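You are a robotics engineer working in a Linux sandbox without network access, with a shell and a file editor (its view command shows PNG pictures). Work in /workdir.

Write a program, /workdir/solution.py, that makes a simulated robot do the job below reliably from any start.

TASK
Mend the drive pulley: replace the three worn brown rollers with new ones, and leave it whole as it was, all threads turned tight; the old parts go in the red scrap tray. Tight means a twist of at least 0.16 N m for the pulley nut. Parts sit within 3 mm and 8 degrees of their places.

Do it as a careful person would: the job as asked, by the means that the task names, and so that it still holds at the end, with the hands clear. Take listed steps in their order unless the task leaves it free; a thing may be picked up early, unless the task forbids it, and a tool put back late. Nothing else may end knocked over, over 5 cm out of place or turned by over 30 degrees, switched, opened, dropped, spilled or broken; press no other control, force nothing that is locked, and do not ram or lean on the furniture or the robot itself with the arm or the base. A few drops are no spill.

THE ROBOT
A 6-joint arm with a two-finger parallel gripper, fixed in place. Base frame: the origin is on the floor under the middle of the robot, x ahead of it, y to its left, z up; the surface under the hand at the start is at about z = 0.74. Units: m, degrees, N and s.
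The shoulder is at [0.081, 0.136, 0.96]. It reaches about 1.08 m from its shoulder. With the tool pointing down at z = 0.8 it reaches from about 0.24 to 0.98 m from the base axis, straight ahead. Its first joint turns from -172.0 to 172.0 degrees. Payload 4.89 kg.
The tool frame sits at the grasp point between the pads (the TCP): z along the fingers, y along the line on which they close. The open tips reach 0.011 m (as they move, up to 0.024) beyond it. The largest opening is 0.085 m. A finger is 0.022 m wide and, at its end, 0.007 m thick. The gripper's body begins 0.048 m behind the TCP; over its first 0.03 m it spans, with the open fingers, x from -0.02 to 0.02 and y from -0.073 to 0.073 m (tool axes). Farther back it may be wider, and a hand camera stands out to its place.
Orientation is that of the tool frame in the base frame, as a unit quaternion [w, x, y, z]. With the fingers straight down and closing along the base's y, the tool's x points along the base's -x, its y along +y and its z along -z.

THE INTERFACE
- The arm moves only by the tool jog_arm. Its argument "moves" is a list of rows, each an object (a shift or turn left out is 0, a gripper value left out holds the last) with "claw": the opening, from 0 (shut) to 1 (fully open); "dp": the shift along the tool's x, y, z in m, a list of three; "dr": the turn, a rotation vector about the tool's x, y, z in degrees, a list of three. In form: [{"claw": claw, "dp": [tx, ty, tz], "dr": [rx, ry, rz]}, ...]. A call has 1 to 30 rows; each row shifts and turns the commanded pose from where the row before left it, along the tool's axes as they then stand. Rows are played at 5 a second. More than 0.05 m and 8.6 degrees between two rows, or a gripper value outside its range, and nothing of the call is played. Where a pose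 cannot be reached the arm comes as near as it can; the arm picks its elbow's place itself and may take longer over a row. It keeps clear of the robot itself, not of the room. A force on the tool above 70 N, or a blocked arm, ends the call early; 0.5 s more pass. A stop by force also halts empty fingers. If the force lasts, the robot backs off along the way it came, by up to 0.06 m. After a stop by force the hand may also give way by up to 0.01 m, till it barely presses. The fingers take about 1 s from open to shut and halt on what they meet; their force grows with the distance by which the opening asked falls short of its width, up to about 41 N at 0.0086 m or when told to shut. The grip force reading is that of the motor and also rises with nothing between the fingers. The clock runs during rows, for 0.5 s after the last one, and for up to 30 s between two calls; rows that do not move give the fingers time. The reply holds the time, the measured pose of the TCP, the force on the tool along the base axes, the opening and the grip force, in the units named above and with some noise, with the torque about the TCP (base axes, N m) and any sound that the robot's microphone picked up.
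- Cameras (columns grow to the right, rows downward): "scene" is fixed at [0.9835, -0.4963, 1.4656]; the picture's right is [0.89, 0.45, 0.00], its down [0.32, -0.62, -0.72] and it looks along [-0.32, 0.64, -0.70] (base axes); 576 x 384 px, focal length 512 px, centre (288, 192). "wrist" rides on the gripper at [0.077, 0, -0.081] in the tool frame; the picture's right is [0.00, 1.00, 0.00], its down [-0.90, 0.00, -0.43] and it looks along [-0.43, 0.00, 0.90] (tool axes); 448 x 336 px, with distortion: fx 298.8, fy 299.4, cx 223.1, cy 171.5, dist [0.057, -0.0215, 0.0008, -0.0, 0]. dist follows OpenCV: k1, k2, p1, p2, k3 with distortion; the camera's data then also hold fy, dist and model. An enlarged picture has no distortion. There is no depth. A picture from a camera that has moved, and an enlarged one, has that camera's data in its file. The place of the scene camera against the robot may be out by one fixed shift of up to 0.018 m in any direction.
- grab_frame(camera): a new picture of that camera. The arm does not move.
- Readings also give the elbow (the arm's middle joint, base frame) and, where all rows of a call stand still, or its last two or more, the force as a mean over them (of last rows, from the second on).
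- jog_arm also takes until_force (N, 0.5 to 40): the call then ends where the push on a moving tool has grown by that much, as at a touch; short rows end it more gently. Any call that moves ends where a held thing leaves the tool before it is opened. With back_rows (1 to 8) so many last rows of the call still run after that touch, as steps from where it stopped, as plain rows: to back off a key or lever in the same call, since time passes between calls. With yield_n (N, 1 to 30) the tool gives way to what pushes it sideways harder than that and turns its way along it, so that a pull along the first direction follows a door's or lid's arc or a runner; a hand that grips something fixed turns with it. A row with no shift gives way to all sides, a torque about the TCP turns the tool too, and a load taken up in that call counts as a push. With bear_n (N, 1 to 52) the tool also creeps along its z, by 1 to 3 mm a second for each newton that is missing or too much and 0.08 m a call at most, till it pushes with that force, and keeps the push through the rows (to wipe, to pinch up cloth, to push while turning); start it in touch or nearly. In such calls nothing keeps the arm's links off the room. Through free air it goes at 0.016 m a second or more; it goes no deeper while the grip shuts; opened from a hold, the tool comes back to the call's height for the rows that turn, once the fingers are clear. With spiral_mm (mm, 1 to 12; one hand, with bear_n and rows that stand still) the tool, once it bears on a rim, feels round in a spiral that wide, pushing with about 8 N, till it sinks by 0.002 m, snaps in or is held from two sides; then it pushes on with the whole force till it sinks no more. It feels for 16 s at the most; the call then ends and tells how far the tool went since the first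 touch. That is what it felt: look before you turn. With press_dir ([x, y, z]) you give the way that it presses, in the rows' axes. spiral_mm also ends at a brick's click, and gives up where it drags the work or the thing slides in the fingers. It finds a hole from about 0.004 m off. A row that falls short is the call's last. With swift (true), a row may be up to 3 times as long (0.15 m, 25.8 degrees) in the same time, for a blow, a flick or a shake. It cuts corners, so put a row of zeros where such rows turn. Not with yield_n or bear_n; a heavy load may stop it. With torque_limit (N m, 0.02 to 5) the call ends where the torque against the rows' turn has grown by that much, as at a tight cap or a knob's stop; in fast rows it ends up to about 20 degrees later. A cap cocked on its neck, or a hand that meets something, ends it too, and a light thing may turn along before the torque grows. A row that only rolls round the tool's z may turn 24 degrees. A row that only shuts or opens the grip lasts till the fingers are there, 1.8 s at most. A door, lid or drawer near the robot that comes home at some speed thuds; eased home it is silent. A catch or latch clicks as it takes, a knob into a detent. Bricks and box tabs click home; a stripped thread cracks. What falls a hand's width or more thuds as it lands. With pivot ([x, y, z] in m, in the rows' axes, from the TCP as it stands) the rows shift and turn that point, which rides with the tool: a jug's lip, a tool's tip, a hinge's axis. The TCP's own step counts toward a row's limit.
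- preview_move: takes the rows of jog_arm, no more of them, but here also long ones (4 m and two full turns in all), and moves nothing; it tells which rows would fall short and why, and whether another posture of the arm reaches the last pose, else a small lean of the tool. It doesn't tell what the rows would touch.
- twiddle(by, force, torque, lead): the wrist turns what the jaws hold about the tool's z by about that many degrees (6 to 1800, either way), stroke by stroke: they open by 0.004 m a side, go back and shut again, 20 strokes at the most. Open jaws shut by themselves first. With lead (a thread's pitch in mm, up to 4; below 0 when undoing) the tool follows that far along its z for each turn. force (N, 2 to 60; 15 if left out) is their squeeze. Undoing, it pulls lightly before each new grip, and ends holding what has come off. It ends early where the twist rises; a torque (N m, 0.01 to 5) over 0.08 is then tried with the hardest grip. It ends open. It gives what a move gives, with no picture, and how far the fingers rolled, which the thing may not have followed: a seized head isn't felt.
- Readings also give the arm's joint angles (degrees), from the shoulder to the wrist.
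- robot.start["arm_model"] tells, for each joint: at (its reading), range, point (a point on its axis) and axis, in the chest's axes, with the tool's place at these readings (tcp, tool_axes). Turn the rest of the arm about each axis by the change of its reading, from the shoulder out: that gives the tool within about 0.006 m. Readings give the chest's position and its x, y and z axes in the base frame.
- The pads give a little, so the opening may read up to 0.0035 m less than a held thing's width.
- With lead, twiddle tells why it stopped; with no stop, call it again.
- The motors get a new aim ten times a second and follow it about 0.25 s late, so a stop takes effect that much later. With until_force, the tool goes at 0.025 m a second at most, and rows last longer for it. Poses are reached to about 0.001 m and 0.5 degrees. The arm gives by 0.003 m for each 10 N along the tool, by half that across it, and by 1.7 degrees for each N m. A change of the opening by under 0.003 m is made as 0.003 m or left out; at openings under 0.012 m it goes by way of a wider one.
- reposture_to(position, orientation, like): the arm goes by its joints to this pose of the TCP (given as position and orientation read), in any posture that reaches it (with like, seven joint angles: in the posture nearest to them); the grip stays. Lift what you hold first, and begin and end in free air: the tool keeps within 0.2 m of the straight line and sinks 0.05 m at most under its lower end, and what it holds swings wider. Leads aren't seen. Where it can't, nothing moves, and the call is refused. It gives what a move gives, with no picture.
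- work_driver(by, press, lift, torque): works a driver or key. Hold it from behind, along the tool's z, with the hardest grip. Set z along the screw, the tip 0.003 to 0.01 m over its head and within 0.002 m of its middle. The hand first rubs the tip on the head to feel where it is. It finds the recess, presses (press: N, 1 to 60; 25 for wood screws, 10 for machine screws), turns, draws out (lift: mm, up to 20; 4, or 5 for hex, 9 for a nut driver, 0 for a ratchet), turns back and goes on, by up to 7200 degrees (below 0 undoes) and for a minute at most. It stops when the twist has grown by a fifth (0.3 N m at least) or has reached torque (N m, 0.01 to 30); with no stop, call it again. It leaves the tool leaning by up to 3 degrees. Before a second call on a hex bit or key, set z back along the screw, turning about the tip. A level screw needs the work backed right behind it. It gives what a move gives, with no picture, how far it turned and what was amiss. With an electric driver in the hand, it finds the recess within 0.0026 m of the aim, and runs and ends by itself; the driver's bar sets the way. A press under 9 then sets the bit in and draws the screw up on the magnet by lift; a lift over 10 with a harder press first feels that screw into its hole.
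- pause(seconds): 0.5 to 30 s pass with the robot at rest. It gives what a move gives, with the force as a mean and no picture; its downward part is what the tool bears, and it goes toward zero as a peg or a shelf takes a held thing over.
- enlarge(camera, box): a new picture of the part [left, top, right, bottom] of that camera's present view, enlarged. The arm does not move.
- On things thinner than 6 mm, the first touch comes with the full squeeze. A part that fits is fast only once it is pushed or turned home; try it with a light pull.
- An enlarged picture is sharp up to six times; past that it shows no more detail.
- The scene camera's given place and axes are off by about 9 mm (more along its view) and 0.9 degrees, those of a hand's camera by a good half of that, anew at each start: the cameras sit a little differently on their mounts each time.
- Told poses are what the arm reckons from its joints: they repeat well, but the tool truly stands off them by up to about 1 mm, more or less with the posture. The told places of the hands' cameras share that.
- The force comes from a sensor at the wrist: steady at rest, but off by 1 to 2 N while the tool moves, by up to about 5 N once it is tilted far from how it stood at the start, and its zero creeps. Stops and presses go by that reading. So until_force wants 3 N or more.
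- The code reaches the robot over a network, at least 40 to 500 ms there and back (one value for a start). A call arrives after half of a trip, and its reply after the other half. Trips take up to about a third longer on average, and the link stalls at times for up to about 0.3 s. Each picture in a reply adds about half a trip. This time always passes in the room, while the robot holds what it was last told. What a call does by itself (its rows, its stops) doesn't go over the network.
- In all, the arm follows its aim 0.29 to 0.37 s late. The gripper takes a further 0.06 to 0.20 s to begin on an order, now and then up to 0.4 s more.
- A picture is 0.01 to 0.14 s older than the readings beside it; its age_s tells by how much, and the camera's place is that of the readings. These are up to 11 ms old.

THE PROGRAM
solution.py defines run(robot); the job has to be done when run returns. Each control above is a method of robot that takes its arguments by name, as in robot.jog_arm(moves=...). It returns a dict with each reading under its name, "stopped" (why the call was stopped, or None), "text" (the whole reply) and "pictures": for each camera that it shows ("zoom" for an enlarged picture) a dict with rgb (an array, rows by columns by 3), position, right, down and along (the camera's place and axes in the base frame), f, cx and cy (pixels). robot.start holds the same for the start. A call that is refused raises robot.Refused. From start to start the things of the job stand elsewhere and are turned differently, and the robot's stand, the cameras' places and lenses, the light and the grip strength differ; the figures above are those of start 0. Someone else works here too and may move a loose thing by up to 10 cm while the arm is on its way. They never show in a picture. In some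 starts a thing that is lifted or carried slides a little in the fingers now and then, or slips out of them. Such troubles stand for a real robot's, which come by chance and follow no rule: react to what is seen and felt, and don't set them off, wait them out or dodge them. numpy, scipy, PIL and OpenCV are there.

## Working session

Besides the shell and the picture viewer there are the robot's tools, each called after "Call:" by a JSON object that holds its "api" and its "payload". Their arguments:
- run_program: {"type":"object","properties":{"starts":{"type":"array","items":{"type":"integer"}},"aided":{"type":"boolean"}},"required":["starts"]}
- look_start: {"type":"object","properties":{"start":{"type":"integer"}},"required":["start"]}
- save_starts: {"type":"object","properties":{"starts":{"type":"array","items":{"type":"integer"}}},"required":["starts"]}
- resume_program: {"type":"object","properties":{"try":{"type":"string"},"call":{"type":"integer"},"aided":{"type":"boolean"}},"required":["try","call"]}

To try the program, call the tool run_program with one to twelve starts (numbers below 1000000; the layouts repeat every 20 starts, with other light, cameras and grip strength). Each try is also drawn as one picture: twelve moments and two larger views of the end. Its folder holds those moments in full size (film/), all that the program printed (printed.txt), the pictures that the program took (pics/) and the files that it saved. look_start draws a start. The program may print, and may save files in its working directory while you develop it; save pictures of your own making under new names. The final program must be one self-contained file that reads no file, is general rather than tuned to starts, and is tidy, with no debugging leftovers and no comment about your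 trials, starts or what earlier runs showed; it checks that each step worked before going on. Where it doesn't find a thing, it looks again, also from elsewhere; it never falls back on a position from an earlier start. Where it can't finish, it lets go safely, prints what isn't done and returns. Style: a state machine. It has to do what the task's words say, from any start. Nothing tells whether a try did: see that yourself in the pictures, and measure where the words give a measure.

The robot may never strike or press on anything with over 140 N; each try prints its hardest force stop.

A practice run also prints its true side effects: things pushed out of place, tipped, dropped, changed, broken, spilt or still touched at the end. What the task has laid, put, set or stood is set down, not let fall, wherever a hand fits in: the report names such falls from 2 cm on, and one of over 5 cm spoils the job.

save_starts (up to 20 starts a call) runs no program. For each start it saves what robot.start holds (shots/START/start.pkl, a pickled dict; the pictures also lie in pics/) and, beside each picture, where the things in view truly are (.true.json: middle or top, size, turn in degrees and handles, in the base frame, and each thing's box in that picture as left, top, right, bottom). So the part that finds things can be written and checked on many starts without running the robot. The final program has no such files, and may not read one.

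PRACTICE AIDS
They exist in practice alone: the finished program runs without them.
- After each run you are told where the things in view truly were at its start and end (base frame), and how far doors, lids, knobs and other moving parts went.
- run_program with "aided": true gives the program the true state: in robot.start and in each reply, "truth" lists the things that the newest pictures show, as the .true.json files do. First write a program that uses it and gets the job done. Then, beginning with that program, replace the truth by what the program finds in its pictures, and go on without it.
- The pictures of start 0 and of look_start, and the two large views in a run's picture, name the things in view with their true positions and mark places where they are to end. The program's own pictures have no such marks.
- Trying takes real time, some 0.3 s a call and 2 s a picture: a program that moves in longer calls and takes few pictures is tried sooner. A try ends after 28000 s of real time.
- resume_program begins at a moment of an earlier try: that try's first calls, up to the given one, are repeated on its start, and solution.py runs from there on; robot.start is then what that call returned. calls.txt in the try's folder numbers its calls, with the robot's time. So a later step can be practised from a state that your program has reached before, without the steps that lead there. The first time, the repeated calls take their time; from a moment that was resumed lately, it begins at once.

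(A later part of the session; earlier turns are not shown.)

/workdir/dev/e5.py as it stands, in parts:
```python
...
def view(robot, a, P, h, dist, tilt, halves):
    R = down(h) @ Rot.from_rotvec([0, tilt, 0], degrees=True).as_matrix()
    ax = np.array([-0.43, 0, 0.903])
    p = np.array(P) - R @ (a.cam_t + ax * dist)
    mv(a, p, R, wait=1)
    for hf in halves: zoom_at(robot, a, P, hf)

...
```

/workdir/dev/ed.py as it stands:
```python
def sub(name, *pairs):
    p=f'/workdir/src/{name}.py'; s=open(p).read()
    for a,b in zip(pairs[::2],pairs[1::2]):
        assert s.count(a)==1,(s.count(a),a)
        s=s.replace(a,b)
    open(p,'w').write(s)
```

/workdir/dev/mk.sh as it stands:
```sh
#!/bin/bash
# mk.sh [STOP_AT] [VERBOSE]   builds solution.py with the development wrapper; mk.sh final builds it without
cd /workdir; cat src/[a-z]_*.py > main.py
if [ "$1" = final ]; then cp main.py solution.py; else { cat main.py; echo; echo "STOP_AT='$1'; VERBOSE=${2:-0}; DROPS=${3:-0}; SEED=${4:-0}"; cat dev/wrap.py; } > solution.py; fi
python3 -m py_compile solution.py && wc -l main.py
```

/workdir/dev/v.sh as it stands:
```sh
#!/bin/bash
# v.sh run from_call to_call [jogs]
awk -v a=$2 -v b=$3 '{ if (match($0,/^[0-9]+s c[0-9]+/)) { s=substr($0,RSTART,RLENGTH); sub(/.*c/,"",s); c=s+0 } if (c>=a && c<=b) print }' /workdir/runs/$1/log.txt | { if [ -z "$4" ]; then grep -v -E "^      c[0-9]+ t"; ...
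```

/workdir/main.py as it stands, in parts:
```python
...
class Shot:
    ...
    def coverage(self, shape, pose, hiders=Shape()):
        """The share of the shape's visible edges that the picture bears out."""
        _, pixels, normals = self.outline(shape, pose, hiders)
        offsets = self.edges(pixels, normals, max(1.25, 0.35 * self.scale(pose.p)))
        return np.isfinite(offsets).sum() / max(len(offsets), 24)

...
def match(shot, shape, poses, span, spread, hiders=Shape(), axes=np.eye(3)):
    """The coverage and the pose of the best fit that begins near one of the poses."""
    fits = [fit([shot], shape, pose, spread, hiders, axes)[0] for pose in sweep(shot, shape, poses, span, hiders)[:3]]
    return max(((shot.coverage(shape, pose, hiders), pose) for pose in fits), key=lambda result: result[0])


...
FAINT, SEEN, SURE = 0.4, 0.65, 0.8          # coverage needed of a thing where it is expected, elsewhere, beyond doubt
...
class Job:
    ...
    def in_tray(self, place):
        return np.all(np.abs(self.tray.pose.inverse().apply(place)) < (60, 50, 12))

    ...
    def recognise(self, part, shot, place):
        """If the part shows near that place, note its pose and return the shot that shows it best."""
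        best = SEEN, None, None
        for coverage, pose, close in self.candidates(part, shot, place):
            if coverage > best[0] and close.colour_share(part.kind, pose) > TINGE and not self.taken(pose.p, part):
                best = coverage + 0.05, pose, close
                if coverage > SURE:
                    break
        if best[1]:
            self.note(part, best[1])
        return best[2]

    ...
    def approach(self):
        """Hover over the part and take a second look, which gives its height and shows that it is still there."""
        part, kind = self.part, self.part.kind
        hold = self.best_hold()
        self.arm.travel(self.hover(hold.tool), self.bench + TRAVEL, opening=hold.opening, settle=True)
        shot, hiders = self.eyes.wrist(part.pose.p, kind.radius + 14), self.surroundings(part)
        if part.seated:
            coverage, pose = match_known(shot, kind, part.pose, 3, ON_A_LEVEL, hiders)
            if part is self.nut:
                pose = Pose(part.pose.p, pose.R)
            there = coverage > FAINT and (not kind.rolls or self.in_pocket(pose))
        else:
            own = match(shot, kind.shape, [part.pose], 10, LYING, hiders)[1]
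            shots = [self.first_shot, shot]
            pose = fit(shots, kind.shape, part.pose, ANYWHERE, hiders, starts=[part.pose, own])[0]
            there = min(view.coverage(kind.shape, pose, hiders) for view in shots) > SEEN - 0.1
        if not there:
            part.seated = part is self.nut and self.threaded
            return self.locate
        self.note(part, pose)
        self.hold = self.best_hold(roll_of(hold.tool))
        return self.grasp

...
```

```bash
cd /workdir && dev/v.sh 026_start102 172 280 | grep -v "scrap tray"; echo ...; dev/v.sh 026_start102 362 420
```

```text
340s c174 CARRY new roller to the pulley w 14.9 z 777.9 roll -57
      SOUND 344.3 heard: thud
345s c177 AFTER_SLIP new roller to the pulley w 0.0 z 876.5 roll -80
345s c177 LOCATE new roller to the pulley w 0.0 z 876.5 roll -80
    s179 new roller cov 0.00 at[570.1 -529.2 749.8] yaw 153.2 axis[-0.40 0.92 0.00] err[3.1 -52.2 -0.2] yaw -168 tilt 90
    s184 new roller cov 0.90 at[567.0 -477.1 749.7] yaw -78.3 axis[-0.20 0.98 -0.03] err[-0.0 -0.1 -0.3] yaw -168 tilt 90
    s184 new roller cov 0.88 at[567.0 -477.2 749.6] yaw -78.6 axis[-0.19 0.98 -0.04] err[-0.0 -0.2 -0.4] yaw -168 tilt 90
    s186 new roller cov 0.78 at[566.9 -477.6 749.6] yaw -79.8 axis[-0.17 0.98 -0.04] err[-0.1 -0.6 -0.4] yaw -168 tilt 90
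    s187 new roller cov 0.96 at[566.8 -477.2 750.6] yaw -78.1 axis[-0.20 0.98 -0.02] err[-0.2 -0.2 0.6] yaw -168 tilt 90
    s187 new roller cov 0.94 at[566.8 -477.3 750.7] yaw -78.4 axis[-0.20 0.98 -0.02] err[-0.2 -0.3 0.7] yaw -168 tilt 90
358s c187 APPROACH new roller to the pulley w 85.1 z 875.8 roll -1
    s189 new roller cov 0.93 at[566.6 -477.1 749.7] yaw -77.6 axis[-0.21 0.98 -0.03] err[-0.4 -0.1 -0.3] yaw -168 tilt 90
    joint at[566.9 -477.2 749.3] yaw -78.2 axis[-0.20 0.98 -0.04] err[-0.1 -0.2 -0.7] yaw -168 tilt 90 cov[0.93 0.92]
362s c189 GRASP new roller to the pulley w 24.4 z 802.8 roll -65
    feel left 3.0 off[-0.2 -0.7 3.0] F 0.7
369s c192 CARRY new roller to the pulley w 15.2 z 775.1 roll -65
375s c194 ALIGN new roller to the pulley w 15.2 z 839.6 roll 92
    s195 new roller cov 0.96 at[572.2 -555.2 813.8] yaw -41.9 axis[0.49 -0.87 0.00] err[0.2 -0.2 -1.2] yaw -18 tilt 93
375s c195 FIT_IN new roller to the pulley w 15.2 z 839.6 roll 92
    feel left 5.4 off[0.9 -0.1 5.4] F -0.2
    feel left 4.8 off[-0.8 0.3 4.8] F 0.6
    feel left -0.2 off[0.0 -0.1 -0.2] F 1.0
386s c201 RELEASE new roller to the pulley w 15.2 z 811.5 roll 92
    s204 new roller cov 0.78 at[571.0 -553.2 785.8] yaw 117.9 axis[0.50 -0.87 -0.02] err[-1.0 0.8 -0.2] yaw 31 tilt 90
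389s c204 LOCATE new roller to the pulley w 20.1 z 860.2 roll 92
    s207 new roller cov 0.96 at[559.7 -397.5 750.2] yaw 93.7 axis[-0.07 1.00 0.01] err[-0.3 0.5 -5.8] yaw -176 tilt 90
    s207 new roller cov 0.95 at[559.6 -397.5 749.4] yaw 93.8 axis[-0.07 1.00 0.02] err[-0.4 0.5 -6.6] yaw -176 tilt 90
    s209 new roller cov 0.75 at[559.0 -398.1 749.4] yaw 94.9 axis[-0.09 1.00 0.02] err[-1.0 -0.1 -6.6] yaw -176 tilt 90
    s210 new roller cov 0.99 at[559.2 -398.1 750.7] yaw -86.0 axis[-0.07 1.00 -0.03] err[-0.8 -0.1 -5.3] yaw -176 tilt 90
    s210 new roller cov 0.99 at[559.2 -398.1 751.0] yaw -86.0 axis[-0.07 1.00 -0.03] err[-0.8 -0.1 -5.0] yaw -176 tilt 90
401s c210 APPROACH new roller to the pulley w 84.8 z 875.8 roll 92
    s212 new roller cov 0.96 at[561.7 -397.9 752.8] yaw -87.6 axis[-0.04 1.00 -0.03] err[1.7 0.1 -3.2] yaw -176 tilt 90
    joint at[559.9 -397.9 755.5] yaw -86.4 axis[-0.07 1.00 -0.02] err[-0.1 0.1 -0.5] yaw -176 tilt 90 cov[0.97 0.88]
406s c212 GRASP new roller to the pulley w 24.4 z 803.9 roll -54
    feel left None off[-0.1 -0.1 -0.2] F 0.5
412s c215 CARRY new roller to the pulley w 15.2 z 777.9 roll -54
417s c217 ALIGN new roller to the pulley w 15.2 z 837.4 roll -31
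    s218 new roller cov 0.97 at[519.4 -554.3 814.9] yaw -117.8 axis[0.52 0.86 -0.01] err[0.4 -0.3 -1.1] yaw 124 tilt 91
417s c218 FIT_IN new roller to the pulley w 15.2 z 837.4 roll -31
    feel left -0.5 off[-0.2 0.5 -0.5] F 0.8
422s c220 RELEASE new roller to the pulley w 14.9 z 807.8 roll -32
    s223 new roller cov 1.00 at[518.1 -554.5 785.8] yaw -136.7 axis[0.51 0.86 -0.02] err[0.1 -0.5 -0.2] yaw 150 tilt 90
425s c223 LOCATE new roller to the pulley w 20.1 z 859.9 roll -32
    s228 new roller cov 0.96 at[557.4 -353.2 749.3] yaw 94.1 axis[-0.07 1.00 0.04] err[0.4 0.8 -6.7] yaw -176 tilt 90
    s228 new roller cov 0.96 at[557.4 -353.2 749.1] yaw 94.0 axis[-0.07 1.00 0.04] err[0.4 0.8 -6.9] yaw -176 tilt 90
    s230 new roller cov 0.89 at[557.6 -353.3 749.1] yaw 93.4 axis[-0.06 1.00 0.04] err[0.6 0.7 -6.9] yaw -176 tilt 90
439s c230 APPROACH new roller to the pulley w 85.1 z 875.8 roll -32
    s232 new roller cov 0.81 at[559.5 -353.3 751.0] yaw 92.5 axis[-0.04 1.00 0.06] err[2.5 0.7 -5.0] yaw -176 tilt 90
    joint at[556.9 -353.3 754.9] yaw 72.9 axis[-0.07 1.00 0.00] err[-0.1 0.7 -1.1] yaw -176 tilt 90 cov[0.82 0.86]
442s c232 GRASP new roller to the pulley w 24.1 z 801.5 roll -53
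    feel left None off[0.7 -0.2 -0.5] F 0.6
447s c234 CARRY new roller to the pulley w 14.9 z 777.3 roll -52
      SOUND 450.8 heard: thud
452s c237 AFTER_SLIP new roller to the pulley w 0.0 z 875.8 roll 0
452s c237 LOCATE new roller to the pulley w 0.0 z 875.8 roll 0
    s239 new roller cov 0.05 at[559.4 -512.3 749.8] yaw 18.8 axis[0.85 0.53 0.00] err[-12.6 41.7 -36.2] yaw 31 tilt 90
    s244 new roller cov 0.83 at[494.9 -428.4 747.2] yaw 0.0 axis[0.00 -0.00 1.00] err[-0.1 -0.4 0.2] yaw -175 tilt 0
    s244 new roller cov 0.83 at[495.0 -428.5 747.0] yaw 0.0 axis[-0.00 -0.00 1.00] err[-0.0 -0.5 0.0] yaw -175 tilt 0
    s246 new roller cov 0.85 at[495.6 -428.4 747.0] yaw 0.0 axis[-0.00 -0.00 1.00] err[0.6 -0.4 0.0] yaw -175 tilt 0
463s c246 APPROACH new roller to the pulley w 85.1 z 875.7 roll -0
    s248 new roller cov 0.84 at[495.5 -428.4 747.0] yaw 0.1 axis[-0.02 0.04 1.00] err[0.5 -0.4 0.0] yaw -175 tilt 0
    joint at[495.5 -429.0 746.7] yaw 0.0 axis[-0.02 0.05 1.00] err[0.5 -1.0 -0.3] yaw -175 tilt 0 cov[0.80 0.83]
467s c248 GRASP new roller to the pulley w 29.0 z 794.2 roll 38
    feel left None off[0.6 -0.0 0.2] F -1.5
473s c251 CARRY new roller to the pulley w 20.1 z 767.6 roll 37
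480s c253 SET_DOWN new roller to the pulley w 20.1 z 787.8 roll 32
    feel left 3.9 off[-0.8 -2.1 3.4] F 1.7
484s c255 RELEASE new roller to the pulley w 20.1 z 771.3 roll 33
487s c257 LOCATE new roller to the pulley w 28.7 z 791.8 roll 32
    s260 new roller cov 0.49 at[468.6 -670.6 755.3] yaw -32.1 axis[-0.49 -0.78 0.38] err[-0.4 -1.6 5.3] yaw 150 tilt 90
    s261 new roller cov 0.89 at[469.8 -669.2 750.9] yaw 59.2 axis[0.51 0.86 0.00] err[0.8 -0.2 0.9] yaw 150 tilt 90
    s261 new roller cov 0.89 at[469.8 -669.2 750.9] yaw 58.4 axis[0.51 0.86 0.00] err[0.8 -0.2 0.9] yaw 150 tilt 90
490s c261 APPROACH new roller to the pulley w 85.1 z 875.6 roll 32
    s263 new roller cov 0.83 at[470.2 -669.4 748.4] yaw -121.1 axis[0.52 0.86 -0.01] err[1.2 -0.4 -1.6] yaw 150 tilt 90
    joint at[469.8 -669.3 749.0] yaw -121.1 axis[0.52 0.85 -0.03] err[0.8 -0.3 -1.0] yaw 150 tilt 90 cov[0.94 0.86]
494s c263 GRASP new roller to the pulley w 24.4 z 803.0 roll -38
    feel left None off[-0.9 0.1 0.8] F 0.2
501s c266 CARRY new roller to the pulley w 15.2 z 772.6 roll -37
506s c268 ALIGN new roller to the pulley w 15.2 z 836.4 roll 29
    s269 new roller cov 0.97 at[546.1 -601.1 812.8] yaw -104.8 axis[1.00 -0.03 -0.00] err[0.1 -1.1 -1.2] yaw 90 tilt 92
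506s c269 FIT_IN new roller to the pulley w 15.2 z 836.4 roll 29
    feel left -0.6 off[-0.1 -0.3 -0.6] F 0.4
511s c271 RELEASE new roller to the pulley w 15.2 z 808.8 roll 28
    s274 new roller cov 0.96 at[544.7 -600.6 785.8] yaw -163.2 axis[1.00 -0.00 -0.02] err[-0.3 -0.6 -0.2] yaw 91 tilt 90
514s c274 CHECK_ROLLERS  w 20.1 z 859.7 roll 28
    s276 white roller cov 1.00 at[545.3 -539.5 785.8] yaw -89.9 axis[-1.00 -0.00 0.00] err[0.3 -0.5 -0.2] yaw 90 tilt 90
    s276 white roller cov 0.78 at[518.9 -585.0 785.8] yaw 29.9 axis[0.50 -0.87 0.00] err[0.9 1.0 -0.2] yaw -150 tilt 90
    s276 white roller cov 0.75 at[573.0 -585.7 785.8] yaw 149.6 axis[0.51 0.86 -0.00] err[0.0 0.3 -0.2] yaw -30 tilt 90
    s276 new roller cov 0.81 at[571.9 -554.5 785.8] yaw -149.4 axis[-0.51 0.86 -0.00] err[-0.1 -0.5 -0.2] yaw 31 tilt 90
    s276 new roller cov 0.80 at[518.8 -554.4 785.8] yaw -29.6 axis[-0.49 -0.87 0.00] err[0.8 -0.4 -0.2] yaw 150 tilt 90
    s276 new roller cov 0.67 at[544.1 -600.4 785.8] yaw 90.4 axis[1.00 0.01 -0.00] err[-0.9 -0.4 -0.2] yaw 91 tilt 90
516s c276 LOCATE ramp plate to the pulley w 84.8 z 899.7 roll 28
    s278 ramp plate cov 0.97 at[705.4 -530.9 747.2] yaw 30.0 axis[-0.00 -0.00 1.00] err[0.4 0.1 0.2] yaw -90 tilt 0
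520s c278 APPROACH ramp plate to the pulley w 84.8 z 936.2 roll 28
    s280 ramp plate cov 0.94 at[704.9 -531.1 746.8] yaw 30.0 axis[-0.00 -0.00 1.00] err[-0.1 -0.1 -0.2] yaw -90 tilt 0
    joint at[705.3 -531.0 746.7] yaw 29.9 axis[0.01 0.01 1.00] err[0.3 0.0 -0.3] yaw -90 tilt 0 cov[0.97 0.90]
524s c280 GRASP ramp plate to the pulley w 37.3 z 799.0 roll 11
    feel left None off[0.3 -0.3 0.4] F 0.3
...
705s c362 CHECK_ALL  w 32.3 z 881.0 roll -38
    feel left -0.0 off[0.5 0.4 -0.0] F 0.7
    s367 scrap tray cov 0.94 at[596.5 -742.3 752.1] yaw 62.8 axis[0.00 0.00 1.00] err[0.5 -0.3 -1.9] yaw -117 tilt 0
    s367 worn roller cov 0.87 at[595.1 -705.3 753.8] yaw 120.7 axis[0.86 0.51 -0.02] err[0.1 -0.3 -0.2] yaw -60 tilt 90
    s367 worn roller cov 0.88 at[580.4 -734.6 753.8] yaw -90.3 axis[-1.00 0.00 0.03] err[-0.6 0.4 -0.2] yaw 90 tilt 90
    s367 worn roller cov 0.76 at[566.3 -762.3 753.8] yaw 89.8 axis[1.00 -0.01 -0.02] err[-0.7 0.7 -0.2] yaw -90 tilt 90
    s368 worn roller cov 0.79 at[566.5 -763.7 750.6] yaw 0.2 axis[1.00 0.00 0.01] err[-0.5 -0.7 -3.4] yaw -90 tilt 90
    s368 worn roller cov 0.81 at[566.5 -763.3 751.3] yaw 0.2 axis[1.00 0.00 0.01] err[-0.5 -0.3 -2.7] yaw -90 tilt 90
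    s368 worn roller cov 0.61 at[566.0 -755.6 761.4] yaw -0.4 axis[0.97 0.03 0.25] err[-1.0 7.4 7.4] yaw -90 tilt 90
    s368 worn roller cov 0.86 at[565.1 -752.2 769.5] yaw -1.2 axis[0.99 0.01 0.17] err[-1.9 10.8 15.5] yaw -90 tilt 90
713s c368 LOCATE worn roller to the tray w 84.8 z 935.4 roll -1
    s370 worn roller cov 0.60 at[561.8 -754.7 769.5] yaw 1.8 axis[0.98 0.06 0.17] err[-5.2 8.3 15.5] yaw -90 tilt 90
    s371 worn roller cov 0.86 at[567.0 -764.1 751.7] yaw 0.4 axis[1.00 0.01 0.01] err[0.0 -1.1 -2.3] yaw -90 tilt 90
    s371 worn roller cov 0.85 at[566.7 -763.5 753.3] yaw 0.2 axis[1.00 0.00 0.01] err[-0.3 -0.5 -0.7] yaw -90 tilt 90
718s c371 APPROACH worn roller to the tray w 84.8 z 876.0 roll -2
    s373 worn roller cov 0.93 at[566.6 -762.8 754.2] yaw 178.9 axis[1.00 -0.02 -0.01] err[-0.4 0.2 0.2] yaw -90 tilt 90
    joint at[566.6 -763.4 753.7] yaw 177.4 axis[1.00 -0.02 -0.01] err[-0.4 -0.4 -0.3] yaw -90 tilt 90 cov[0.78 0.94]
722s c373 GRASP worn roller to the tray w 18.2 z 804.1 roll 26
    feel left None off[0.2 0.0 0.2] F -0.5
728s c376 CARRY worn roller to the tray w 14.9 z 775.8 roll 28
    s379 scrap tray cov 1.00 at[596.5 -742.4 752.1] yaw 62.9 axis[0.00 0.00 1.00] err[0.5 -0.4 -1.9] yaw -117 tilt 0
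736s c380 SET_DOWN worn roller to the tray w 14.9 z 804.1 roll 27
    feel left 2.2 off[0.3 -0.1 2.3] F 0.2
740s c382 RELEASE worn roller to the tray w 14.9 z 778.7 roll 26
    s385 worn roller cov 0.99 at[566.2 -765.1 753.8] yaw 99.4 axis[1.00 -0.03 -0.02] err[0.2 -0.1 -0.2] yaw -90 tilt 90
744s c385 CHECK_ALL  w 24.1 z 807.8 roll 26
    feel left -0.0 off[-0.0 -0.6 -0.0] F 1.1
    s391 scrap tray cov 0.99 at[596.4 -742.3 752.1] yaw 62.8 axis[0.00 0.00 1.00] err[0.4 -0.3 -1.9] yaw -117 tilt 0
    s391 worn roller cov 0.82 at[594.9 -705.4 753.8] yaw 120.7 axis[0.86 0.51 -0.02] err[-0.1 -0.4 -0.2] yaw -60 tilt 90
    s391 worn roller cov 0.88 at[580.4 -734.6 753.8] yaw -89.8 axis[-1.00 -0.00 0.03] err[-0.6 0.4 -0.2] yaw 90 tilt 90
    s391 worn roller cov 0.79 at[565.9 -764.6 753.8] yaw 100.0 axis[1.00 -0.02 -0.02] err[-0.1 0.4 -0.2] yaw -90 tilt 90
    s392 worn roller cov 0.76 at[566.4 -767.9 749.2] yaw 0.1 axis[1.00 0.00 0.02] err[0.4 -2.9 -4.8] yaw -90 tilt 90
    s392 worn roller cov 0.83 at[566.3 -766.2 750.7] yaw -179.4 axis[1.00 -0.01 -0.00] err[0.3 -1.2 -3.3] yaw -90 tilt 90
    s392 worn roller cov 0.63 at[565.6 -757.3 762.1] yaw -0.3 axis[0.97 0.02 0.25] err[-0.4 7.7 8.1] yaw -90 tilt 90
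    s392 worn roller cov 0.85 at[564.8 -756.3 766.8] yaw -0.7 axis[0.98 0.03 0.21] err[-1.2 8.7 12.8] yaw -90 tilt 90
754s c392 LOCATE worn roller to the tray w 85.1 z 935.1 roll -1
    s394 worn roller cov 0.61 at[561.6 -756.2 766.8] yaw -2.5 axis[0.98 0.00 0.21] err[-4.4 8.8 12.8] yaw -90 tilt 90
    s395 worn roller cov 0.84 at[566.6 -765.8 751.9] yaw 0.4 axis[1.00 0.01 0.01] err[0.6 -0.8 -2.1] yaw -90 tilt 90
    s395 worn roller cov 0.83 at[566.3 -765.3 753.1] yaw 0.6 axis[1.00 0.01 0.02] err[0.3 -0.3 -0.9] yaw -90 tilt 90
760s c395 APPROACH worn roller to the tray w 85.1 z 876.3 roll -1
    s397 worn roller cov 1.00 at[566.1 -764.8 754.0] yaw 179.5 axis[1.00 -0.01 -0.00] err[0.1 0.2 -0.0] yaw -90 tilt 90
    joint at[566.0 -764.9 753.9] yaw 156.0 axis[1.00 -0.01 -0.00] err[0.0 0.1 -0.1] yaw -90 tilt 90 cov[0.83 1.00]
763s c397 GRASP worn roller to the tray w 18.5 z 803.3 roll 25
    feel left None off[-0.0 -0.6 0.2] F -0.7
770s c400 CARRY worn roller to the tray w 14.9 z 776.1 roll 26
    s403 scrap tray cov 1.00 at[596.7 -742.0 752.1] yaw 62.9 axis[0.00 0.00 1.00] err[0.7 0.0 -1.9] yaw -117 tilt 0
778s c404 SET_DOWN worn roller to the tray w 14.9 z 804.5 roll 26
    feel left 0.0 off[-0.2 -0.4 0.1] F 0.2
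782s c406 RELEASE worn roller to the tray w 14.9 z 776.5 roll 26
    s409 worn roller cov 1.00 at[565.6 -762.4 753.8] yaw 101.8 axis[1.00 -0.03 -0.02] err[-0.4 -0.4 -0.2] yaw -90 tilt 90
785s c409 CHECK_ALL  w 24.1 z 805.9 roll 26
    feel left -0.1 off[0.2 -0.4 -0.1] F 0.9
    s415 scrap tray cov 0.94 at[596.4 -742.3 752.1] yaw 62.8 axis[0.00 0.00 1.00] err[0.4 -0.3 -1.9] yaw -117 tilt 0
    s415 worn roller cov 0.81 at[594.8 -705.3 753.8] yaw 122.2 axis[0.85 0.53 -0.02] err[-0.2 -0.3 -0.2] yaw -60 tilt 90
    s415 worn roller cov 0.87 at[580.4 -734.5 753.8] yaw -89.4 axis[-1.00 -0.01 0.03] err[-0.6 0.5 -0.2] yaw 90 tilt 90
    s415 worn roller cov 0.79 at[565.8 -762.1 753.8] yaw 101.9 axis[1.00 -0.03 -0.02] err[-0.2 -0.1 -0.2] yaw -90 tilt 90
    s416 worn roller cov 0.94 at[566.5 -765.4 747.1] yaw -0.0 axis[1.00 -0.00 0.02] err[0.5 -3.4 -6.9] yaw -90 tilt 90
    s416 worn roller cov 0.85 at[566.4 -765.4 746.9] yaw -0.2 axis[1.00 -0.01 0.02] err[0.4 -3.4 -7.1] yaw -90 tilt 90
796s c416 FINISH  w 85.1 z 935.5 roll -0
Done: the worn rollers are in the tray, the new ones are in, and the pulley nut is tight.
END t 799.4 bench 739.82 calls 417
```

```bash
cd /workdir/dev && python3 - <<'E'
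from ed import sub
sub('e_job',
'< (60, 50, 12))','< (60, 50, 25))',
'best = coverage + 0.05, pose, close','best = coverage + 0.1, pose, close',
'''            there = min(view.coverage(kind.shape, pose, hiders) for view in shots) > SEEN - 0.1
''','''            there = all(match(view, kind.shape, [pose], 1, (1, 1, 0, 0, 0, 0), hiders)[0] > SEEN for view in shots)
''')
E
cd .. && dev/mk.sh none 1
```

```text
1561 main.py
```

Call:
{"api": "run_program", "payload": {"starts": [110,111,112,113,114,115,116,117,118,119], "aided": true}}

```text
start 110: the program ran to its end; ended at 574 s after 309 calls; force stops 0; side effects: none; picture: runs/027_start110/film.png
truly, at the start (base frame, m): new blue roller middle [0.56, -0.126, 0.756], turned 172.0 degrees; new blue roller middle [0.553, -0.169, 0.756], turned 172.0 degrees; new blue roller middle [0.547, -0.213, 0.756], turned 172.0 degrees; white roller middle [0.518, -0.386, 0.786], turned -150.0 degrees; ramp plate middle [0.545, -0.37, 0.804], turned -90.0 degrees; spacer ring middle [0.545, -0.37, 0.817], turned -90.0 degrees; pulley nut middle [0.545, -0.37, 0.829], turned -90.0 degrees; worn brown roller middle [0.518, -0.354, 0.786], turned 150.0 degrees; red scrap tray top [0.564, -0.528, 0.744], turned -71.0 degrees
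truly, at the end (base frame, m): ramp plate middle [0.544, -0.37, 0.804], turned -91.0 degrees; pulley nut middle [0.545, -0.37, 0.829], turned 70.0 degrees; worn brown roller middle [0.558, -0.565, 0.754], turned -60.0 degrees; worn brown roller middle [0.538, -0.506, 0.754], turned -60.0 degrees; worn brown roller middle [0.571, -0.495, 0.754], turned 120.0 degrees; red scrap tray top [0.564, -0.528, 0.744], turned -71.0 degrees; red scrap tray middle [0.564, -0.528, 0.754], turned -71.0 degrees; roller board middle [0.642, -0.182, 0.745], turned -98.0 degrees
Done: the worn rollers are in the tray, the new ones are in, and the pulley nut is tight.
END t 574.4 bench 739.42 calls 309

start 111: the program ran to its end; ended at 603 s after 301 calls; force stops 0; side effects: none; picture: runs/027_start111/film.png
truly, at the start (base frame, m): new blue roller middle [0.535, -0.268, 0.756], turned -175.0 degrees; new blue roller middle [0.539, -0.312, 0.756], turned -175.0 degrees; new blue roller middle [0.543, -0.355, 0.756], turned -175.0 degrees; ramp plate middle [0.545, -0.47, 0.804], turned -90.0 degrees; spacer ring middle [0.545, -0.47, 0.817], turned -90.0 degrees; pulley nut middle [0.545, -0.47, 0.829], turned -90.0 degrees; red scrap tray top [0.531, -0.623, 0.744], turned -73.0 degrees; brass thumb nut middle [0.628, -0.147, 0.764], turned -90.0 degrees; brass thumb nut middle [0.628, -0.097, 0.764], turned -90.0 degrees; brass thumb nut middle [0.628, -0.047, 0.764], turned -90.0 degrees; pressure gauge middle [0.721, -0.08, 0.77], turned -90.0 degrees; brass thumb nut middle [0.678, -0.047, 0.764], turned -90.0 degrees; yellow air inlet middle [0.721, -0.14, 0.766], turned -90.0 degrees; nut board middle [0.673, -0.096, 0.748], turned -90.0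 degrees; roller board middle [0.628, -0.303, 0.745], turned -85.0 degrees; blue test plate middle [0.823, -0.093, 0.754], turned -90.0 degrees
truly, at the end (base frame, m): ramp plate middle [0.545, -0.47, 0.804], turned -90.0 degrees; worn brown roller middle [0.516, -0.631, 0.754], turned -60.0 degrees; worn brown roller middle [0.504, -0.596, 0.754], turned -60.0 degrees; worn brown roller middle [0.54, -0.59, 0.754], turned 120.0 degrees; red scrap tray top [0.531, -0.623, 0.744], turned -73.0 degrees; red scrap tray middle [0.531, -0.623, 0.754], turned -73.0 degrees; roller board middle [0.628, -0.303, 0.745], turned -85.0 degrees
Done: the worn rollers are in the tray, the new ones are in, and the pulley nut is tight.
END t 602.6 bench 739.62 calls 301

start 112: the program ran to its end; ended at 457 s after 210 calls; force stops 0; side effects: none; picture: runs/027_start112/film.png
truly, at the start (base frame, m): new blue roller middle [0.629, 0.225, 0.756], turned -115.0 degrees; new blue roller middle [0.669, 0.206, 0.756], turned -115.0 degrees; new blue roller middle [0.709, 0.188, 0.756], turned -115.0 degrees; white roller middle [0.66, 0.11, 0.786], turned 135.0 degrees; ramp plate middle [0.682, 0.088, 0.804], turned -45.0 degrees; spacer ring middle [0.682, 0.088, 0.817], turned -45.0 degrees; pulley nut middle [0.682, 0.088, 0.829], turned -45.0 degrees; red scrap tray top [0.799, -0.05, 0.744], turned -11.0 degrees; brass thumb nut middle [0.513, 0.375, 0.764], turned -45.0 degrees; brass thumb nut middle [0.477, 0.411, 0.764], turned -45.0 degrees; brass thumb nut middle [0.442, 0.446, 0.764], turned -45.0 degrees; brass thumb nut middle [0.477, 0.482, 0.764], turned -45.0 degrees; nut board middle [0.508, 0.443, 0.748], turned -45.0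 degrees; pressure gauge middle [0.531, 0.489, 0.77], turned -45.0 degrees; yellow air inlet middle [0.573, 0.446, 0.766], turned -45.0 degrees; roller board middle [0.706, 0.288, 0.745], turned -25.0 degrees
truly, at the end (base frame, m): new blue roller middle [0.629, 0.225, 0.756], turned -115.0 degrees; new blue roller middle [0.669, 0.206, 0.756], turned -115.0 degrees; new blue roller middle [0.709, 0.188, 0.756], turned -115.0 degrees; white roller middle [0.712, 0.096, 0.786], turned 15.0 degrees; white roller middle [0.66, 0.11, 0.786], turned 135.0 degrees; white roller middle [0.674, 0.058, 0.786], turned -105.0 degrees; ramp plate middle [0.818, 0.181, 0.747], turned -29.0 degrees; spacer ring middle [0.557, 0.16, 0.746], turned -29.0 degrees; pulley nut middle [0.821, 0.055, 0.746], turned 30.0 degrees; worn brown roller middle [0.822, -0.04, 0.754], turned 66.0 degrees; worn brown roller middle [0.77, -0.025, 0.754], turned -30.0 degrees; worn brown roller middle [0.545, 0.229, 0.75], turned -180.0 degrees; red scrap tray top [0.799, -0.05, 0.744], turned -11.0 degrees; brass thumb nut middle [0.513, 0.375, 0.764], turned -45.0 degrees; brass thumb nut middle [0.477, 0.411, 0.764], turned -45.0 degrees; roller board middle [0.706, 0.288, 0.745], turned -25.0 degrees
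Not finished: too many tries at bringing the worn roller to the tray.
END t 456.4 bench 739.92 calls 210

start 113: the program ran to its end; ended at 600 s after 310 calls; force stops 0; side effects: none; picture: runs/027_start113/film.png
truly, at the start (base frame, m): new blue roller middle [0.673, -0.225, 0.756], turned 179.0 degrees; new blue roller middle [0.672, -0.269, 0.756], turned 179.0 degrees; new blue roller middle [0.671, -0.313, 0.756], turned 179.0 degrees; white roller middle [0.668, -0.435, 0.786], turned -150.0 degrees; ramp plate middle [0.695, -0.42, 0.804], turned -90.0 degrees; spacer ring middle [0.695, -0.42, 0.817], turned -90.0 degrees; pulley nut middle [0.695, -0.42, 0.829], turned -90.0 degrees; worn brown roller middle [0.695, -0.451, 0.786], turned -90.0 degrees; red scrap tray top [0.749, -0.621, 0.744], turned -108.0 degrees
truly, at the end (base frame, m): new blue roller middle [0.695, -0.451, 0.786], turned 90.0 degrees; white roller middle [0.668, -0.435, 0.786], turned -150.0 degrees; ramp plate middle [0.695, -0.419, 0.804], turned -90.0 degrees; spacer ring middle [0.694, -0.419, 0.817], turned -91.0 degrees; pulley nut middle [0.695, -0.42, 0.829], turned -29.0 degrees; worn brown roller middle [0.723, -0.65, 0.754], turned -90.0 degrees; worn brown roller middle [0.741, -0.584, 0.754], turned -60.0 degrees; worn brown roller middle [0.734, -0.615, 0.754], turned 60.0 degrees; red scrap tray top [0.749, -0.621, 0.744], turned -108.0 degrees; red scrap tray middle [0.749, -0.621, 0.754], turned -108.0 degrees; roller board middle [0.762, -0.271, 0.745], turned -91.0 degrees
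Done: the worn rollers are in the tray, the new ones are in, and the pulley nut is tight.
END t 600.0 bench 740.02 calls 310

start 114: the program ran to its end; ended at 598 s after 303 calls; force stops 0; side effects: none; picture: runs/027_start114/film.png
truly, at the start (base frame, m): new blue roller middle [0.565, -0.166, 0.756], turned 175.0 degrees; new blue roller middle [0.561, -0.21, 0.756], turned 175.0 degrees; new blue roller middle [0.558, -0.254, 0.756], turned 175.0 degrees; white roller middle [0.545, -0.389, 0.786], turned 90.0 degrees; ramp plate middle [0.545, -0.42, 0.804], turned -90.0 degrees; spacer ring middle [0.545, -0.42, 0.817], turned -90.0 degrees; pulley nut middle [0.545, -0.42, 0.829], turned -90.0 degrees; worn brown roller middle [0.518, -0.404, 0.786], turned 150.0 degrees; red scrap tray top [0.574, -0.612, 0.744], turned -68.0 degrees
truly, at the end (base frame, m): new blue roller middle [0.518, -0.405, 0.786], turned 150.0 degrees; white roller middle [0.545, -0.388, 0.786], turned 90.0 degrees; ramp plate middle [0.545, -0.421, 0.804], turned -90.0 degrees; spacer ring middle [0.545, -0.419, 0.817], turned -91.0 degrees; pulley nut middle [0.545, -0.42, 0.829], turned 71.0 degrees; worn brown roller middle [0.589, -0.603, 0.754], turned -60.0 degrees; worn brown roller middle [0.547, -0.592, 0.754], turned -60.0 degrees; worn brown roller middle [0.576, -0.574, 0.754], turned 120.0 degrees; red scrap tray top [0.574, -0.612, 0.744], turned -68.0 degrees; red scrap tray middle [0.574, -0.612, 0.754], turned -68.0 degrees
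Done: the worn rollers are in the tray, the new ones are in, and the pulley nut is tight.
END t 598.4 bench 738.82 calls 303

start 115: the program ran to its end; ended at 576 s after 304 calls; force stops 0; side effects: none; picture: runs/027_start115/film.png
truly, at the start (base frame, m): new blue roller middle [0.575, 0.29, 0.756], turned -123.0 degrees; new blue roller middle [0.612, 0.266, 0.756], turned -123.0 degrees; new blue roller middle [0.649, 0.243, 0.756], turned -123.0 degrees; ramp plate middle [0.753, 0.159, 0.804], turned -45.0 degrees; spacer ring middle [0.753, 0.159, 0.817], turned -45.0 degrees; pulley nut middle [0.753, 0.159, 0.829], turned -45.0 degrees; red scrap tray top [0.695, 0.05, 0.744], turned -36.0 degrees; red scrap tray middle [0.695, 0.05, 0.754], turned -36.0 degrees
truly, at the end (base frame, m): ramp plate middle [0.753, 0.159, 0.804], turned -45.0 degrees; spacer ring middle [0.753, 0.159, 0.817], turned -60.0 degrees; pulley nut middle [0.753, 0.159, 0.829], turned 175.0 degrees; worn brown roller middle [0.657, 0.054, 0.754], turned 0.0 degrees; worn brown roller middle [0.682, 0.037, 0.754], turned 0.0 degrees; worn brown roller middle [0.677, 0.084, 0.754], turned -180.0 degrees; red scrap tray top [0.695, 0.05, 0.744], turned -36.0 degrees; red scrap tray middle [0.695, 0.05, 0.754], turned -36.0 degrees; roller board middle [0.661, 0.342, 0.745], turned -33.0 degrees
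Done: the worn rollers are in the tray, the new ones are in, and the pulley nut is tight.
END t 576.4 bench 739.62 calls 304

start 116: the program ran to its end; ended at 581 s after 305 calls; force stops 0; side effects: none; picture: runs/027_start116/film.png
truly, at the start (base frame, m): new blue roller middle [0.554, -0.337, 0.756], turned -149.0 degrees; new blue roller middle [0.577, -0.375, 0.756], turned -149.0 degrees; new blue roller middle [0.6, -0.412, 0.756], turned -149.0 degrees; ramp plate middle [0.495, -0.47, 0.804], turned -90.0 degrees; spacer ring middle [0.495, -0.47, 0.817], turned -90.0 degrees; pulley nut middle [0.495, -0.47, 0.829], turned -90.0 degrees; red scrap tray top [0.554, -0.613, 0.744], turned -56.0 degrees; brass thumb nut middle [0.578, -0.047, 0.764], turned -90.0 degrees; pressure gauge middle [0.671, -0.08, 0.77], turned -90.0 degrees; brass thumb nut middle [0.628, -0.047, 0.764], turned -90.0 degrees; brass thumb nut middle [0.578, -0.097, 0.764], turned -90.0 degrees; brass thumb nut middle [0.578, -0.147, 0.764], turned -90.0 degrees; yellow air inlet middle [0.671, -0.14, 0.766], turned -90.0 degrees; nut board middle [0.623, -0.096, 0.748], turned -90.0 degrees; blue test plate middle [0.773, -0.093, 0.754], turned -90.0 degrees; small lapped valve middle [0.624, 0.285, 0.78], turned -90.0 degrees
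truly, at the end (base frame, m): ramp plate middle [0.495, -0.469, 0.804], turned -90.0 degrees; spacer ring middle [0.495, -0.47, 0.817], turned -90.0 degrees; pulley nut middle [0.495, -0.47, 0.829], turned 70.0 degrees; worn brown roller middle [0.571, -0.606, 0.754], turned -60.0 degrees; worn brown roller middle [0.523, -0.598, 0.754], turned -60.0 degrees; worn brown roller middle [0.553, -0.578, 0.754], turned 120.0 degrees; red scrap tray top [0.554, -0.613, 0.744], turned -56.0 degrees; red scrap tray middle [0.554, -0.613, 0.754], turned -56.0 degrees; roller board middle [0.654, -0.328, 0.745], turned -59.0 degrees; drive pulley leaflet middle [0.952, -0.515, 0.873], turned -103.0 degrees
Done: the worn rollers are in the tray, the new ones are in, and the pulley nut is tight.
END t 581.4 bench 739.92 calls 305

start 117: the program ran to its end; ended at 648 s after 327 calls; force stops 0; side effects: none; picture: runs/027_start117/film.png
truly, at the start (base frame, m): new blue roller middle [0.781, -0.417, 0.756], turned -176.0 degrees; new blue roller middle [0.785, -0.461, 0.756], turned -176.0 degrees; new blue roller middle [0.788, -0.505, 0.756], turned -176.0 degrees; ramp plate middle [0.695, -0.52, 0.804], turned -90.0 degrees; spacer ring middle [0.695, -0.52, 0.817], turned -90.0 degrees; pulley nut middle [0.695, -0.52, 0.829], turned -90.0 degrees; red scrap tray top [0.764, -0.68, 0.744], turned -105.0 degrees
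truly, at the end (base frame, m): ramp plate middle [0.694, -0.52, 0.804], turned -90.0 degrees; spacer ring middle [0.694, -0.52, 0.817], turned -132.0 degrees; pulley nut middle [0.695, -0.52, 0.829], turned 68.0 degrees; worn brown roller middle [0.739, -0.707, 0.754], turned 90.0 degrees; worn brown roller middle [0.758, -0.648, 0.754], turned -60.0 degrees; worn brown roller middle [0.748, -0.677, 0.754], turned 90.0 degrees; red scrap tray top [0.764, -0.681, 0.744], turned -105.0 degrees; red scrap tray middle [0.764, -0.681, 0.754], turned -105.0 degrees; roller board middle [0.874, -0.454, 0.745], turned -86.0 degrees
474s c241 AFTER_SLIP spacer ring to the pulley w 0.0 z 876.5 roll 11 F -0.3 T -0.04
Done: the worn rollers are in the tray, the new ones are in, and the pulley nut is tight.
END t 647.5 bench 739.72 calls 327

start 118: the program ran to its end; ended at 578 s after 301 calls; force stops 0; side effects: none; picture: runs/027_start118/film.png
truly, at the start (base frame, m): new blue roller middle [0.295, -0.629, 0.756], turned 125.0 degrees; new blue roller middle [0.259, -0.655, 0.756], turned 125.0 degrees; new blue roller middle [0.223, -0.68, 0.756], turned 125.0 degrees; ramp plate middle [0.123, -0.788, 0.804], turned -135.0 degrees; spacer ring middle [0.124, -0.788, 0.817], turned -135.0 degrees; pulley nut middle [0.124, -0.788, 0.829], turned -135.0 degrees; red scrap tray top [0.034, -0.919, 0.744], turned -120.0 degrees
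truly, at the end (base frame, m): ramp plate middle [0.123, -0.788, 0.804], turned -135.0 degrees; spacer ring middle [0.124, -0.788, 0.817], turned -122.0 degrees; pulley nut middle [0.124, -0.788, 0.829], turned -8.0 degrees; worn brown roller middle [0.05, -0.931, 0.754], turned -90.0 degrees; worn brown roller middle [0.034, -0.887, 0.754], turned -90.0 degrees; worn brown roller middle [0.065, -0.899, 0.754], turned 120.0 degrees; red scrap tray top [0.034, -0.919, 0.744], turned -120.0 degrees; red scrap tray middle [0.034, -0.919, 0.754], turned -120.0 degrees; roller board middle [0.311, -0.728, 0.745], turned -145.0 degrees
Done: the worn rollers are in the tray, the new ones are in, and the pulley nut is tight.
END t 578.0 bench 740.92 calls 301

start 119: the program ran to its end; ended at 614 s after 304 calls; force stops 0; side effects: none; picture: runs/027_start119/film.png
truly, at the start (base frame, m): new blue roller middle [0.537, -0.166, 0.756], turned 170.0 degrees; new blue roller middle [0.53, -0.21, 0.756], turned 170.0 degrees; new blue roller middle [0.523, -0.253, 0.756], turned 170.0 degrees; ramp plate middle [0.545, -0.37, 0.804], turned -90.0 degrees; spacer ring middle [0.545, -0.37, 0.817], turned -90.0 degrees; pulley nut middle [0.545, -0.37, 0.829], turned -90.0 degrees; red scrap tray top [0.603, -0.538, 0.744], turned -72.0 degrees; brass thumb nut middle [0.628, 0.053, 0.764], turned -90.0 degrees; brass thumb nut middle [0.628, 0.003, 0.764], turned -90.0 degrees; brass thumb nut middle [0.678, 0.053, 0.764], turned -90.0 degrees; brass thumb nut middle [0.628, -0.047, 0.764], turned -90.0 degrees; pressure gauge middle [0.721, 0.02, 0.77], turned -90.0 degrees; nut board middle [0.673, 0.004, 0.748], turned -90.0 degrees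; yellow air inlet middle [0.721, -0.04, 0.766], turned -90.0 degrees; blue test plate middle [0.822, 0.007, 0.754], turned -90.0 degrees; roller board middle [0.618, -0.225, 0.745], turned -100.0 degrees
truly, at the end (base frame, m): ramp plate middle [0.545, -0.37, 0.804], turned -91.0 degrees; spacer ring middle [0.545, -0.37, 0.817], turned -92.0 degrees; pulley nut middle [0.545, -0.37, 0.829], turned 70.0 degrees; worn brown roller middle [0.622, -0.535, 0.754], turned -60.0 degrees; worn brown roller middle [0.577, -0.515, 0.754], turned -60.0 degrees; worn brown roller middle [0.609, -0.5, 0.754], turned 120.0 degrees; red scrap tray top [0.603, -0.538, 0.744], turned -72.0 degrees; red scrap tray middle [0.603, -0.538, 0.754], turned -72.0 degrees; roller board middle [0.618, -0.225, 0.745], turned -100.0 degrees
Done: the worn rollers are in the tray, the new ones are in, and the pulley nut is tight.
END t 613.9 bench 739.82 calls 304
```

```bash
cd /workdir; dev/v.sh 027_start112 105 215 | cut -c1-140 | head -120; for s in 110 113 115 118; do grep -A3 -B3 CHECK_ALL runs/027_start$s/log.txt | head -4 | cut -c1-130; done
```

```text
247s c109 LOCATE worn roller to the tray w 85.1 z 1060.7 roll 3
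247s c109 APPROACH worn roller to the tray w 85.1 z 1060.7 roll 3
    s111 worn roller cov 1.00 at[704.9 67.1 785.9] yaw 134.5 axis[0.71 0.70 0.00] err[0.9 1.1 -0.1] yaw -45 tilt 90
252s c111 GRASP worn roller to the tray w 18.2 z 860.1 roll 40
    feel left None off[0.1 0.1 -0.1] F 0.7
260s c114 CARRY worn roller to the tray w 14.7 z 808.6 roll 39
    s117 scrap tray cov 1.00 at[800.8 -49.4 752.4] yaw -11.8 axis[-0.00 -0.00 1.00] err[1.8 0.6 -1.6] yaw -11 tilt 0
270s c118 SET_DOWN worn roller to the tray w 14.7 z 804.6 roll 14
    feel left -0.0 off[0.6 0.4 -0.0] F 0.8
274s c120 RELEASE worn roller to the tray w 14.7 z 776.6 roll 14
    s123 worn roller cov 0.81 at[769.1 -61.3 753.9] yaw 150.0 axis[0.50 0.87 0.01] err[1.1 -0.3 -0.1] yaw -30 tilt 90
278s c123 LOCATE worn roller to the tray w 24.0 z 806.4 roll 14
278s c123 APPROACH worn roller to the tray w 24.0 z 806.4 roll 14
    s126 worn roller cov 0.97 at[691.0 118.0 785.9] yaw -105.3 axis[-0.96 0.26 0.00] err[1.0 -0.0 -0.1] yaw 75 tilt 90
282s c126 GRASP worn roller to the tray w 17.9 z 859.6 roll -76
    feel left None off[-0.5 0.6 0.7] F 0.1
289s c129 CARRY worn roller to the tray w 14.7 z 809.6 roll -76
    s132 scrap tray cov 1.00 at[799.8 -49.1 752.4] yaw -11.7 axis[-0.00 -0.00 1.00] err[0.8 0.9 -1.6] yaw -11 tilt 0
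300s c133 SET_DOWN worn roller to the tray w 14.7 z 805.8 roll 17
    feel left -0.1 off[0.5 -0.6 -0.1] F 0.8
304s c135 RELEASE worn roller to the tray w 14.7 z 777.5 roll 17
    s138 worn roller cov 0.80 at[770.9 -24.7 753.9] yaw 149.7 axis[0.51 0.86 -0.00] err[0.9 0.3 -0.1] yaw -30 tilt 90
307s c138 LOCATE worn roller to the tray w 24.0 z 807.0 roll 17
307s c138 APPROACH worn roller to the tray w 24.0 z 807.0 roll 17
    s141 worn roller cov 1.00 at[653.0 80.5 785.9] yaw 14.5 axis[0.25 -0.97 -0.00] err[1.0 0.5 -0.1] yaw -165 tilt 90
312s c141 GRASP worn roller to the tray w 17.9 z 859.5 roll -19
    feel left None off[-0.0 -0.2 0.1] F 0.6
319s c144 CARRY worn roller to the tray w 14.7 z 808.7 roll -20
    s147 scrap tray cov 1.00 at[800.4 -49.0 752.4] yaw -11.7 axis[-0.00 -0.00 1.00] err[1.4 1.0 -1.6] yaw -11 tilt 0
328s c148 SET_DOWN worn roller to the tray w 14.7 z 804.7 roll -13
    feel left 11.2 off[0.4 -0.6 11.2] F 0.9
332s c150 CARRY worn roller to the tray w 14.7 z 787.9 roll -12
    s153 scrap tray cov 1.00 at[800.5 -49.1 752.4] yaw -11.7 axis[-0.00 -0.00 1.00] err[1.5 0.9 -1.6] yaw -11 tilt 0
341s c154 SET_DOWN worn roller to the tray w 14.7 z 804.6 roll -13
    feel left 11.0 off[-0.0 -0.2 11.0] F 1.3
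344s c156 CARRY worn roller to the tray w 15.4 z 787.7 roll -13
    s159 scrap tray cov 1.00 at[800.6 -49.1 752.4] yaw -11.7 axis[-0.00 -0.00 1.00] err[1.6 0.9 -1.6] yaw -11 tilt 0
353s c160 SET_DOWN worn roller to the tray w 15.4 z 804.7 roll -13
    feel left 11.1 off[0.0 -0.2 11.1] F 1.1
356s c162 CARRY worn roller to the tray w 15.4 z 787.8 roll -13
    s165 scrap tray cov 1.00 at[800.6 -49.1 752.4] yaw -11.7 axis[-0.00 -0.00 1.00] err[1.6 0.9 -1.6] yaw -11 tilt 0
365s c166 SET_DOWN worn roller to the tray w 15.4 z 804.6 roll -13
    feel left 11.0 off[-0.1 0.5 11.0] F 1.2
369s c168 CARRY worn roller to the tray w 15.4 z 787.7 roll -13
    s171 scrap tray cov 1.00 at[800.6 -48.9 752.4] yaw -11.7 axis[-0.00 -0.00 1.00] err[1.6 1.1 -1.6] yaw -11 tilt 0
377s c172 SET_DOWN worn roller to the tray w 15.4 z 805.6 roll -13
    feel left 10.6 off[-0.8 0.0 10.6] F 1.4
381s c174 CARRY worn roller to the tray w 15.4 z 787.3 roll -13
    s177 scrap tray cov 1.00 at[800.6 -49.0 752.4] yaw -11.7 axis[-0.00 -0.00 1.00] err[1.6 1.0 -1.6] yaw -11 tilt 0
389s c178 SET_DOWN worn roller to the tray w 15.4 z 805.0 roll -12
    feel left 11.0 off[-0.1 0.3 11.0] F 1.2
393s c180 CARRY worn roller to the tray w 15.4 z 787.7 roll -13
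    s183 scrap tray cov 1.00 at[800.6 -49.1 752.4] yaw -11.7 axis[-0.00 -0.00 1.00] err[1.6 0.9 -1.6] yaw -11 tilt 0
401s c184 SET_DOWN worn roller to the tray w 15.4 z 804.6 roll -13
    feel left 11.0 off[0.1 -0.6 11.0] F 1.3
405s c186 CARRY worn roller to the tray w 15.4 z 787.7 roll -13
    s189 scrap tray cov 1.00 at[800.8 -49.1 752.4] yaw -11.7 axis[-0.00 -0.00 1.00] err[1.8 0.9 -1.6] yaw -11 tilt 0
413s c190 SET_DOWN worn roller to the tray w 15.4 z 804.9 roll -12
    feel left 11.0 off[-0.0 -0.1 11.0] F 0.9
417s c192 CARRY worn roller to the tray w 15.4 z 787.7 roll -12
    s195 scrap tray cov 1.00 at[800.5 -49.0 752.4] yaw -11.7 axis[-0.00 -0.00 1.00] err[1.5 1.0 -1.6] yaw -11 tilt 0
426s c196 SET_DOWN worn roller to the tray w 15.4 z 805.1 roll -13
    feel left 11.2 off[-0.1 0.0 11.2] F 1.5
429s c198 CARRY worn roller to the tray w 15.4 z 787.9 roll -13
    s201 scrap tray cov 1.00 at[800.5 -49.2 752.4] yaw -11.7 axis[-0.00 -0.00 1.00] err[1.5 0.8 -1.6] yaw -11 tilt 0
438s c202 SET_DOWN worn roller to the tray w 15.4 z 804.8 roll -12
    feel left 10.9 off[-0.2 -0.1 10.9] F 1.6
441s c204 GIVE_UP worn roller to the tray w 15.4 z 787.6 roll -12
Not finished: too many tries at bringing the worn roller to the tray.
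Stages not done: change the rollers; close the pulley and tighten its nut
Steps left of the first of them: worn roller to the tray; new roller to the pulley; new roller to the pulley; new roller to the pulley
441s c204 CARRY worn roller to the mat w 15.4 z 787.6 roll -12
    feel left 0.1 off[-0.2 -0.0 0.1] F 0.8
END t 456.4 bench 739.92 calls 210
      c301 t562.7 jog1 p[544.8 -369.7 850.8] j7 -29.4 F[-0.9 1.3 -1.3] Tz 0.35 w 19.2 
      c302 t564.1 jog1 p[544.8 -369.7 850.8] j7 -28.8 F[-0.6 1.2 -1.6] Tz 0.01 w 32.1 
      c303 t565.0 jog1 p[544.7 -369.7 881.0] j7 -28.8 F[-0.3 1.0 -0.8] Tz 0.01 w 32.1 
565s c303 CHECK_ALL  w 32.1 z 881.0 roll -29 F -0.8 T 0.01
      c300 t585.3 jog1 p[695.7 -419.5 850.4] j7 75.9 F[-0.2 0.2 0.7] Tz 0.35 w 19.3 
      c301 t586.6 jog1 p[695.7 -419.5 850.5] j7 76.5 F[-0.2 -0.1 0.5] Tz 0.02 w 32.0 
      c302 t587.6 jog1 p[695.2 -419.3 880.9] j7 76.5 F[0.3 0.7 -0.3] Tz 0.0 w 32.0 
588s c302 CHECK_ALL  w 32.0 z 880.9 roll 77 F -0.3 T 0.0
      c296 t564.3 jog1 p[752.9 159.6 849.8] j7 -81.6 F[-0.7 0.2 -0.3] Tz 0.39 w 19.2 
      c297 t565.6 jog1 p[752.9 159.6 849.8] j7 -81.0 F[-0.4 0.2 -0.1] Tz 0.03 w 32.0 
      c298 t566.5 jog1 p[752.7 159.4 880.4] j7 -81.0 F[-0.6 0.6 -0.5] Tz 0.0 w 32.0 
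566s c298 CHECK_ALL  w 32.0 z 880.4 roll -81 F -0.5 T 0.0
      c293 t565.4 jog1 p[124.4 -788.6 852.1] j7 3.9 F[0.5 0.0 0.0] Tz 0.32 w 19.2 
      c294 t567.2 jog1 p[124.4 -788.6 852.1] j7 4.5 F[0.7 0.5 0.2] Tz 0.03 w 31.9 
      c295 t568.2 jog1 p[124.4 -788.5 881.4] j7 4.5 F[0.4 0.6 -0.4] Tz 0.01 w 31.9 
568s c295 CHECK_ALL  w 31.9 z 881.4 roll 4 F -0.4 T 0.01
```

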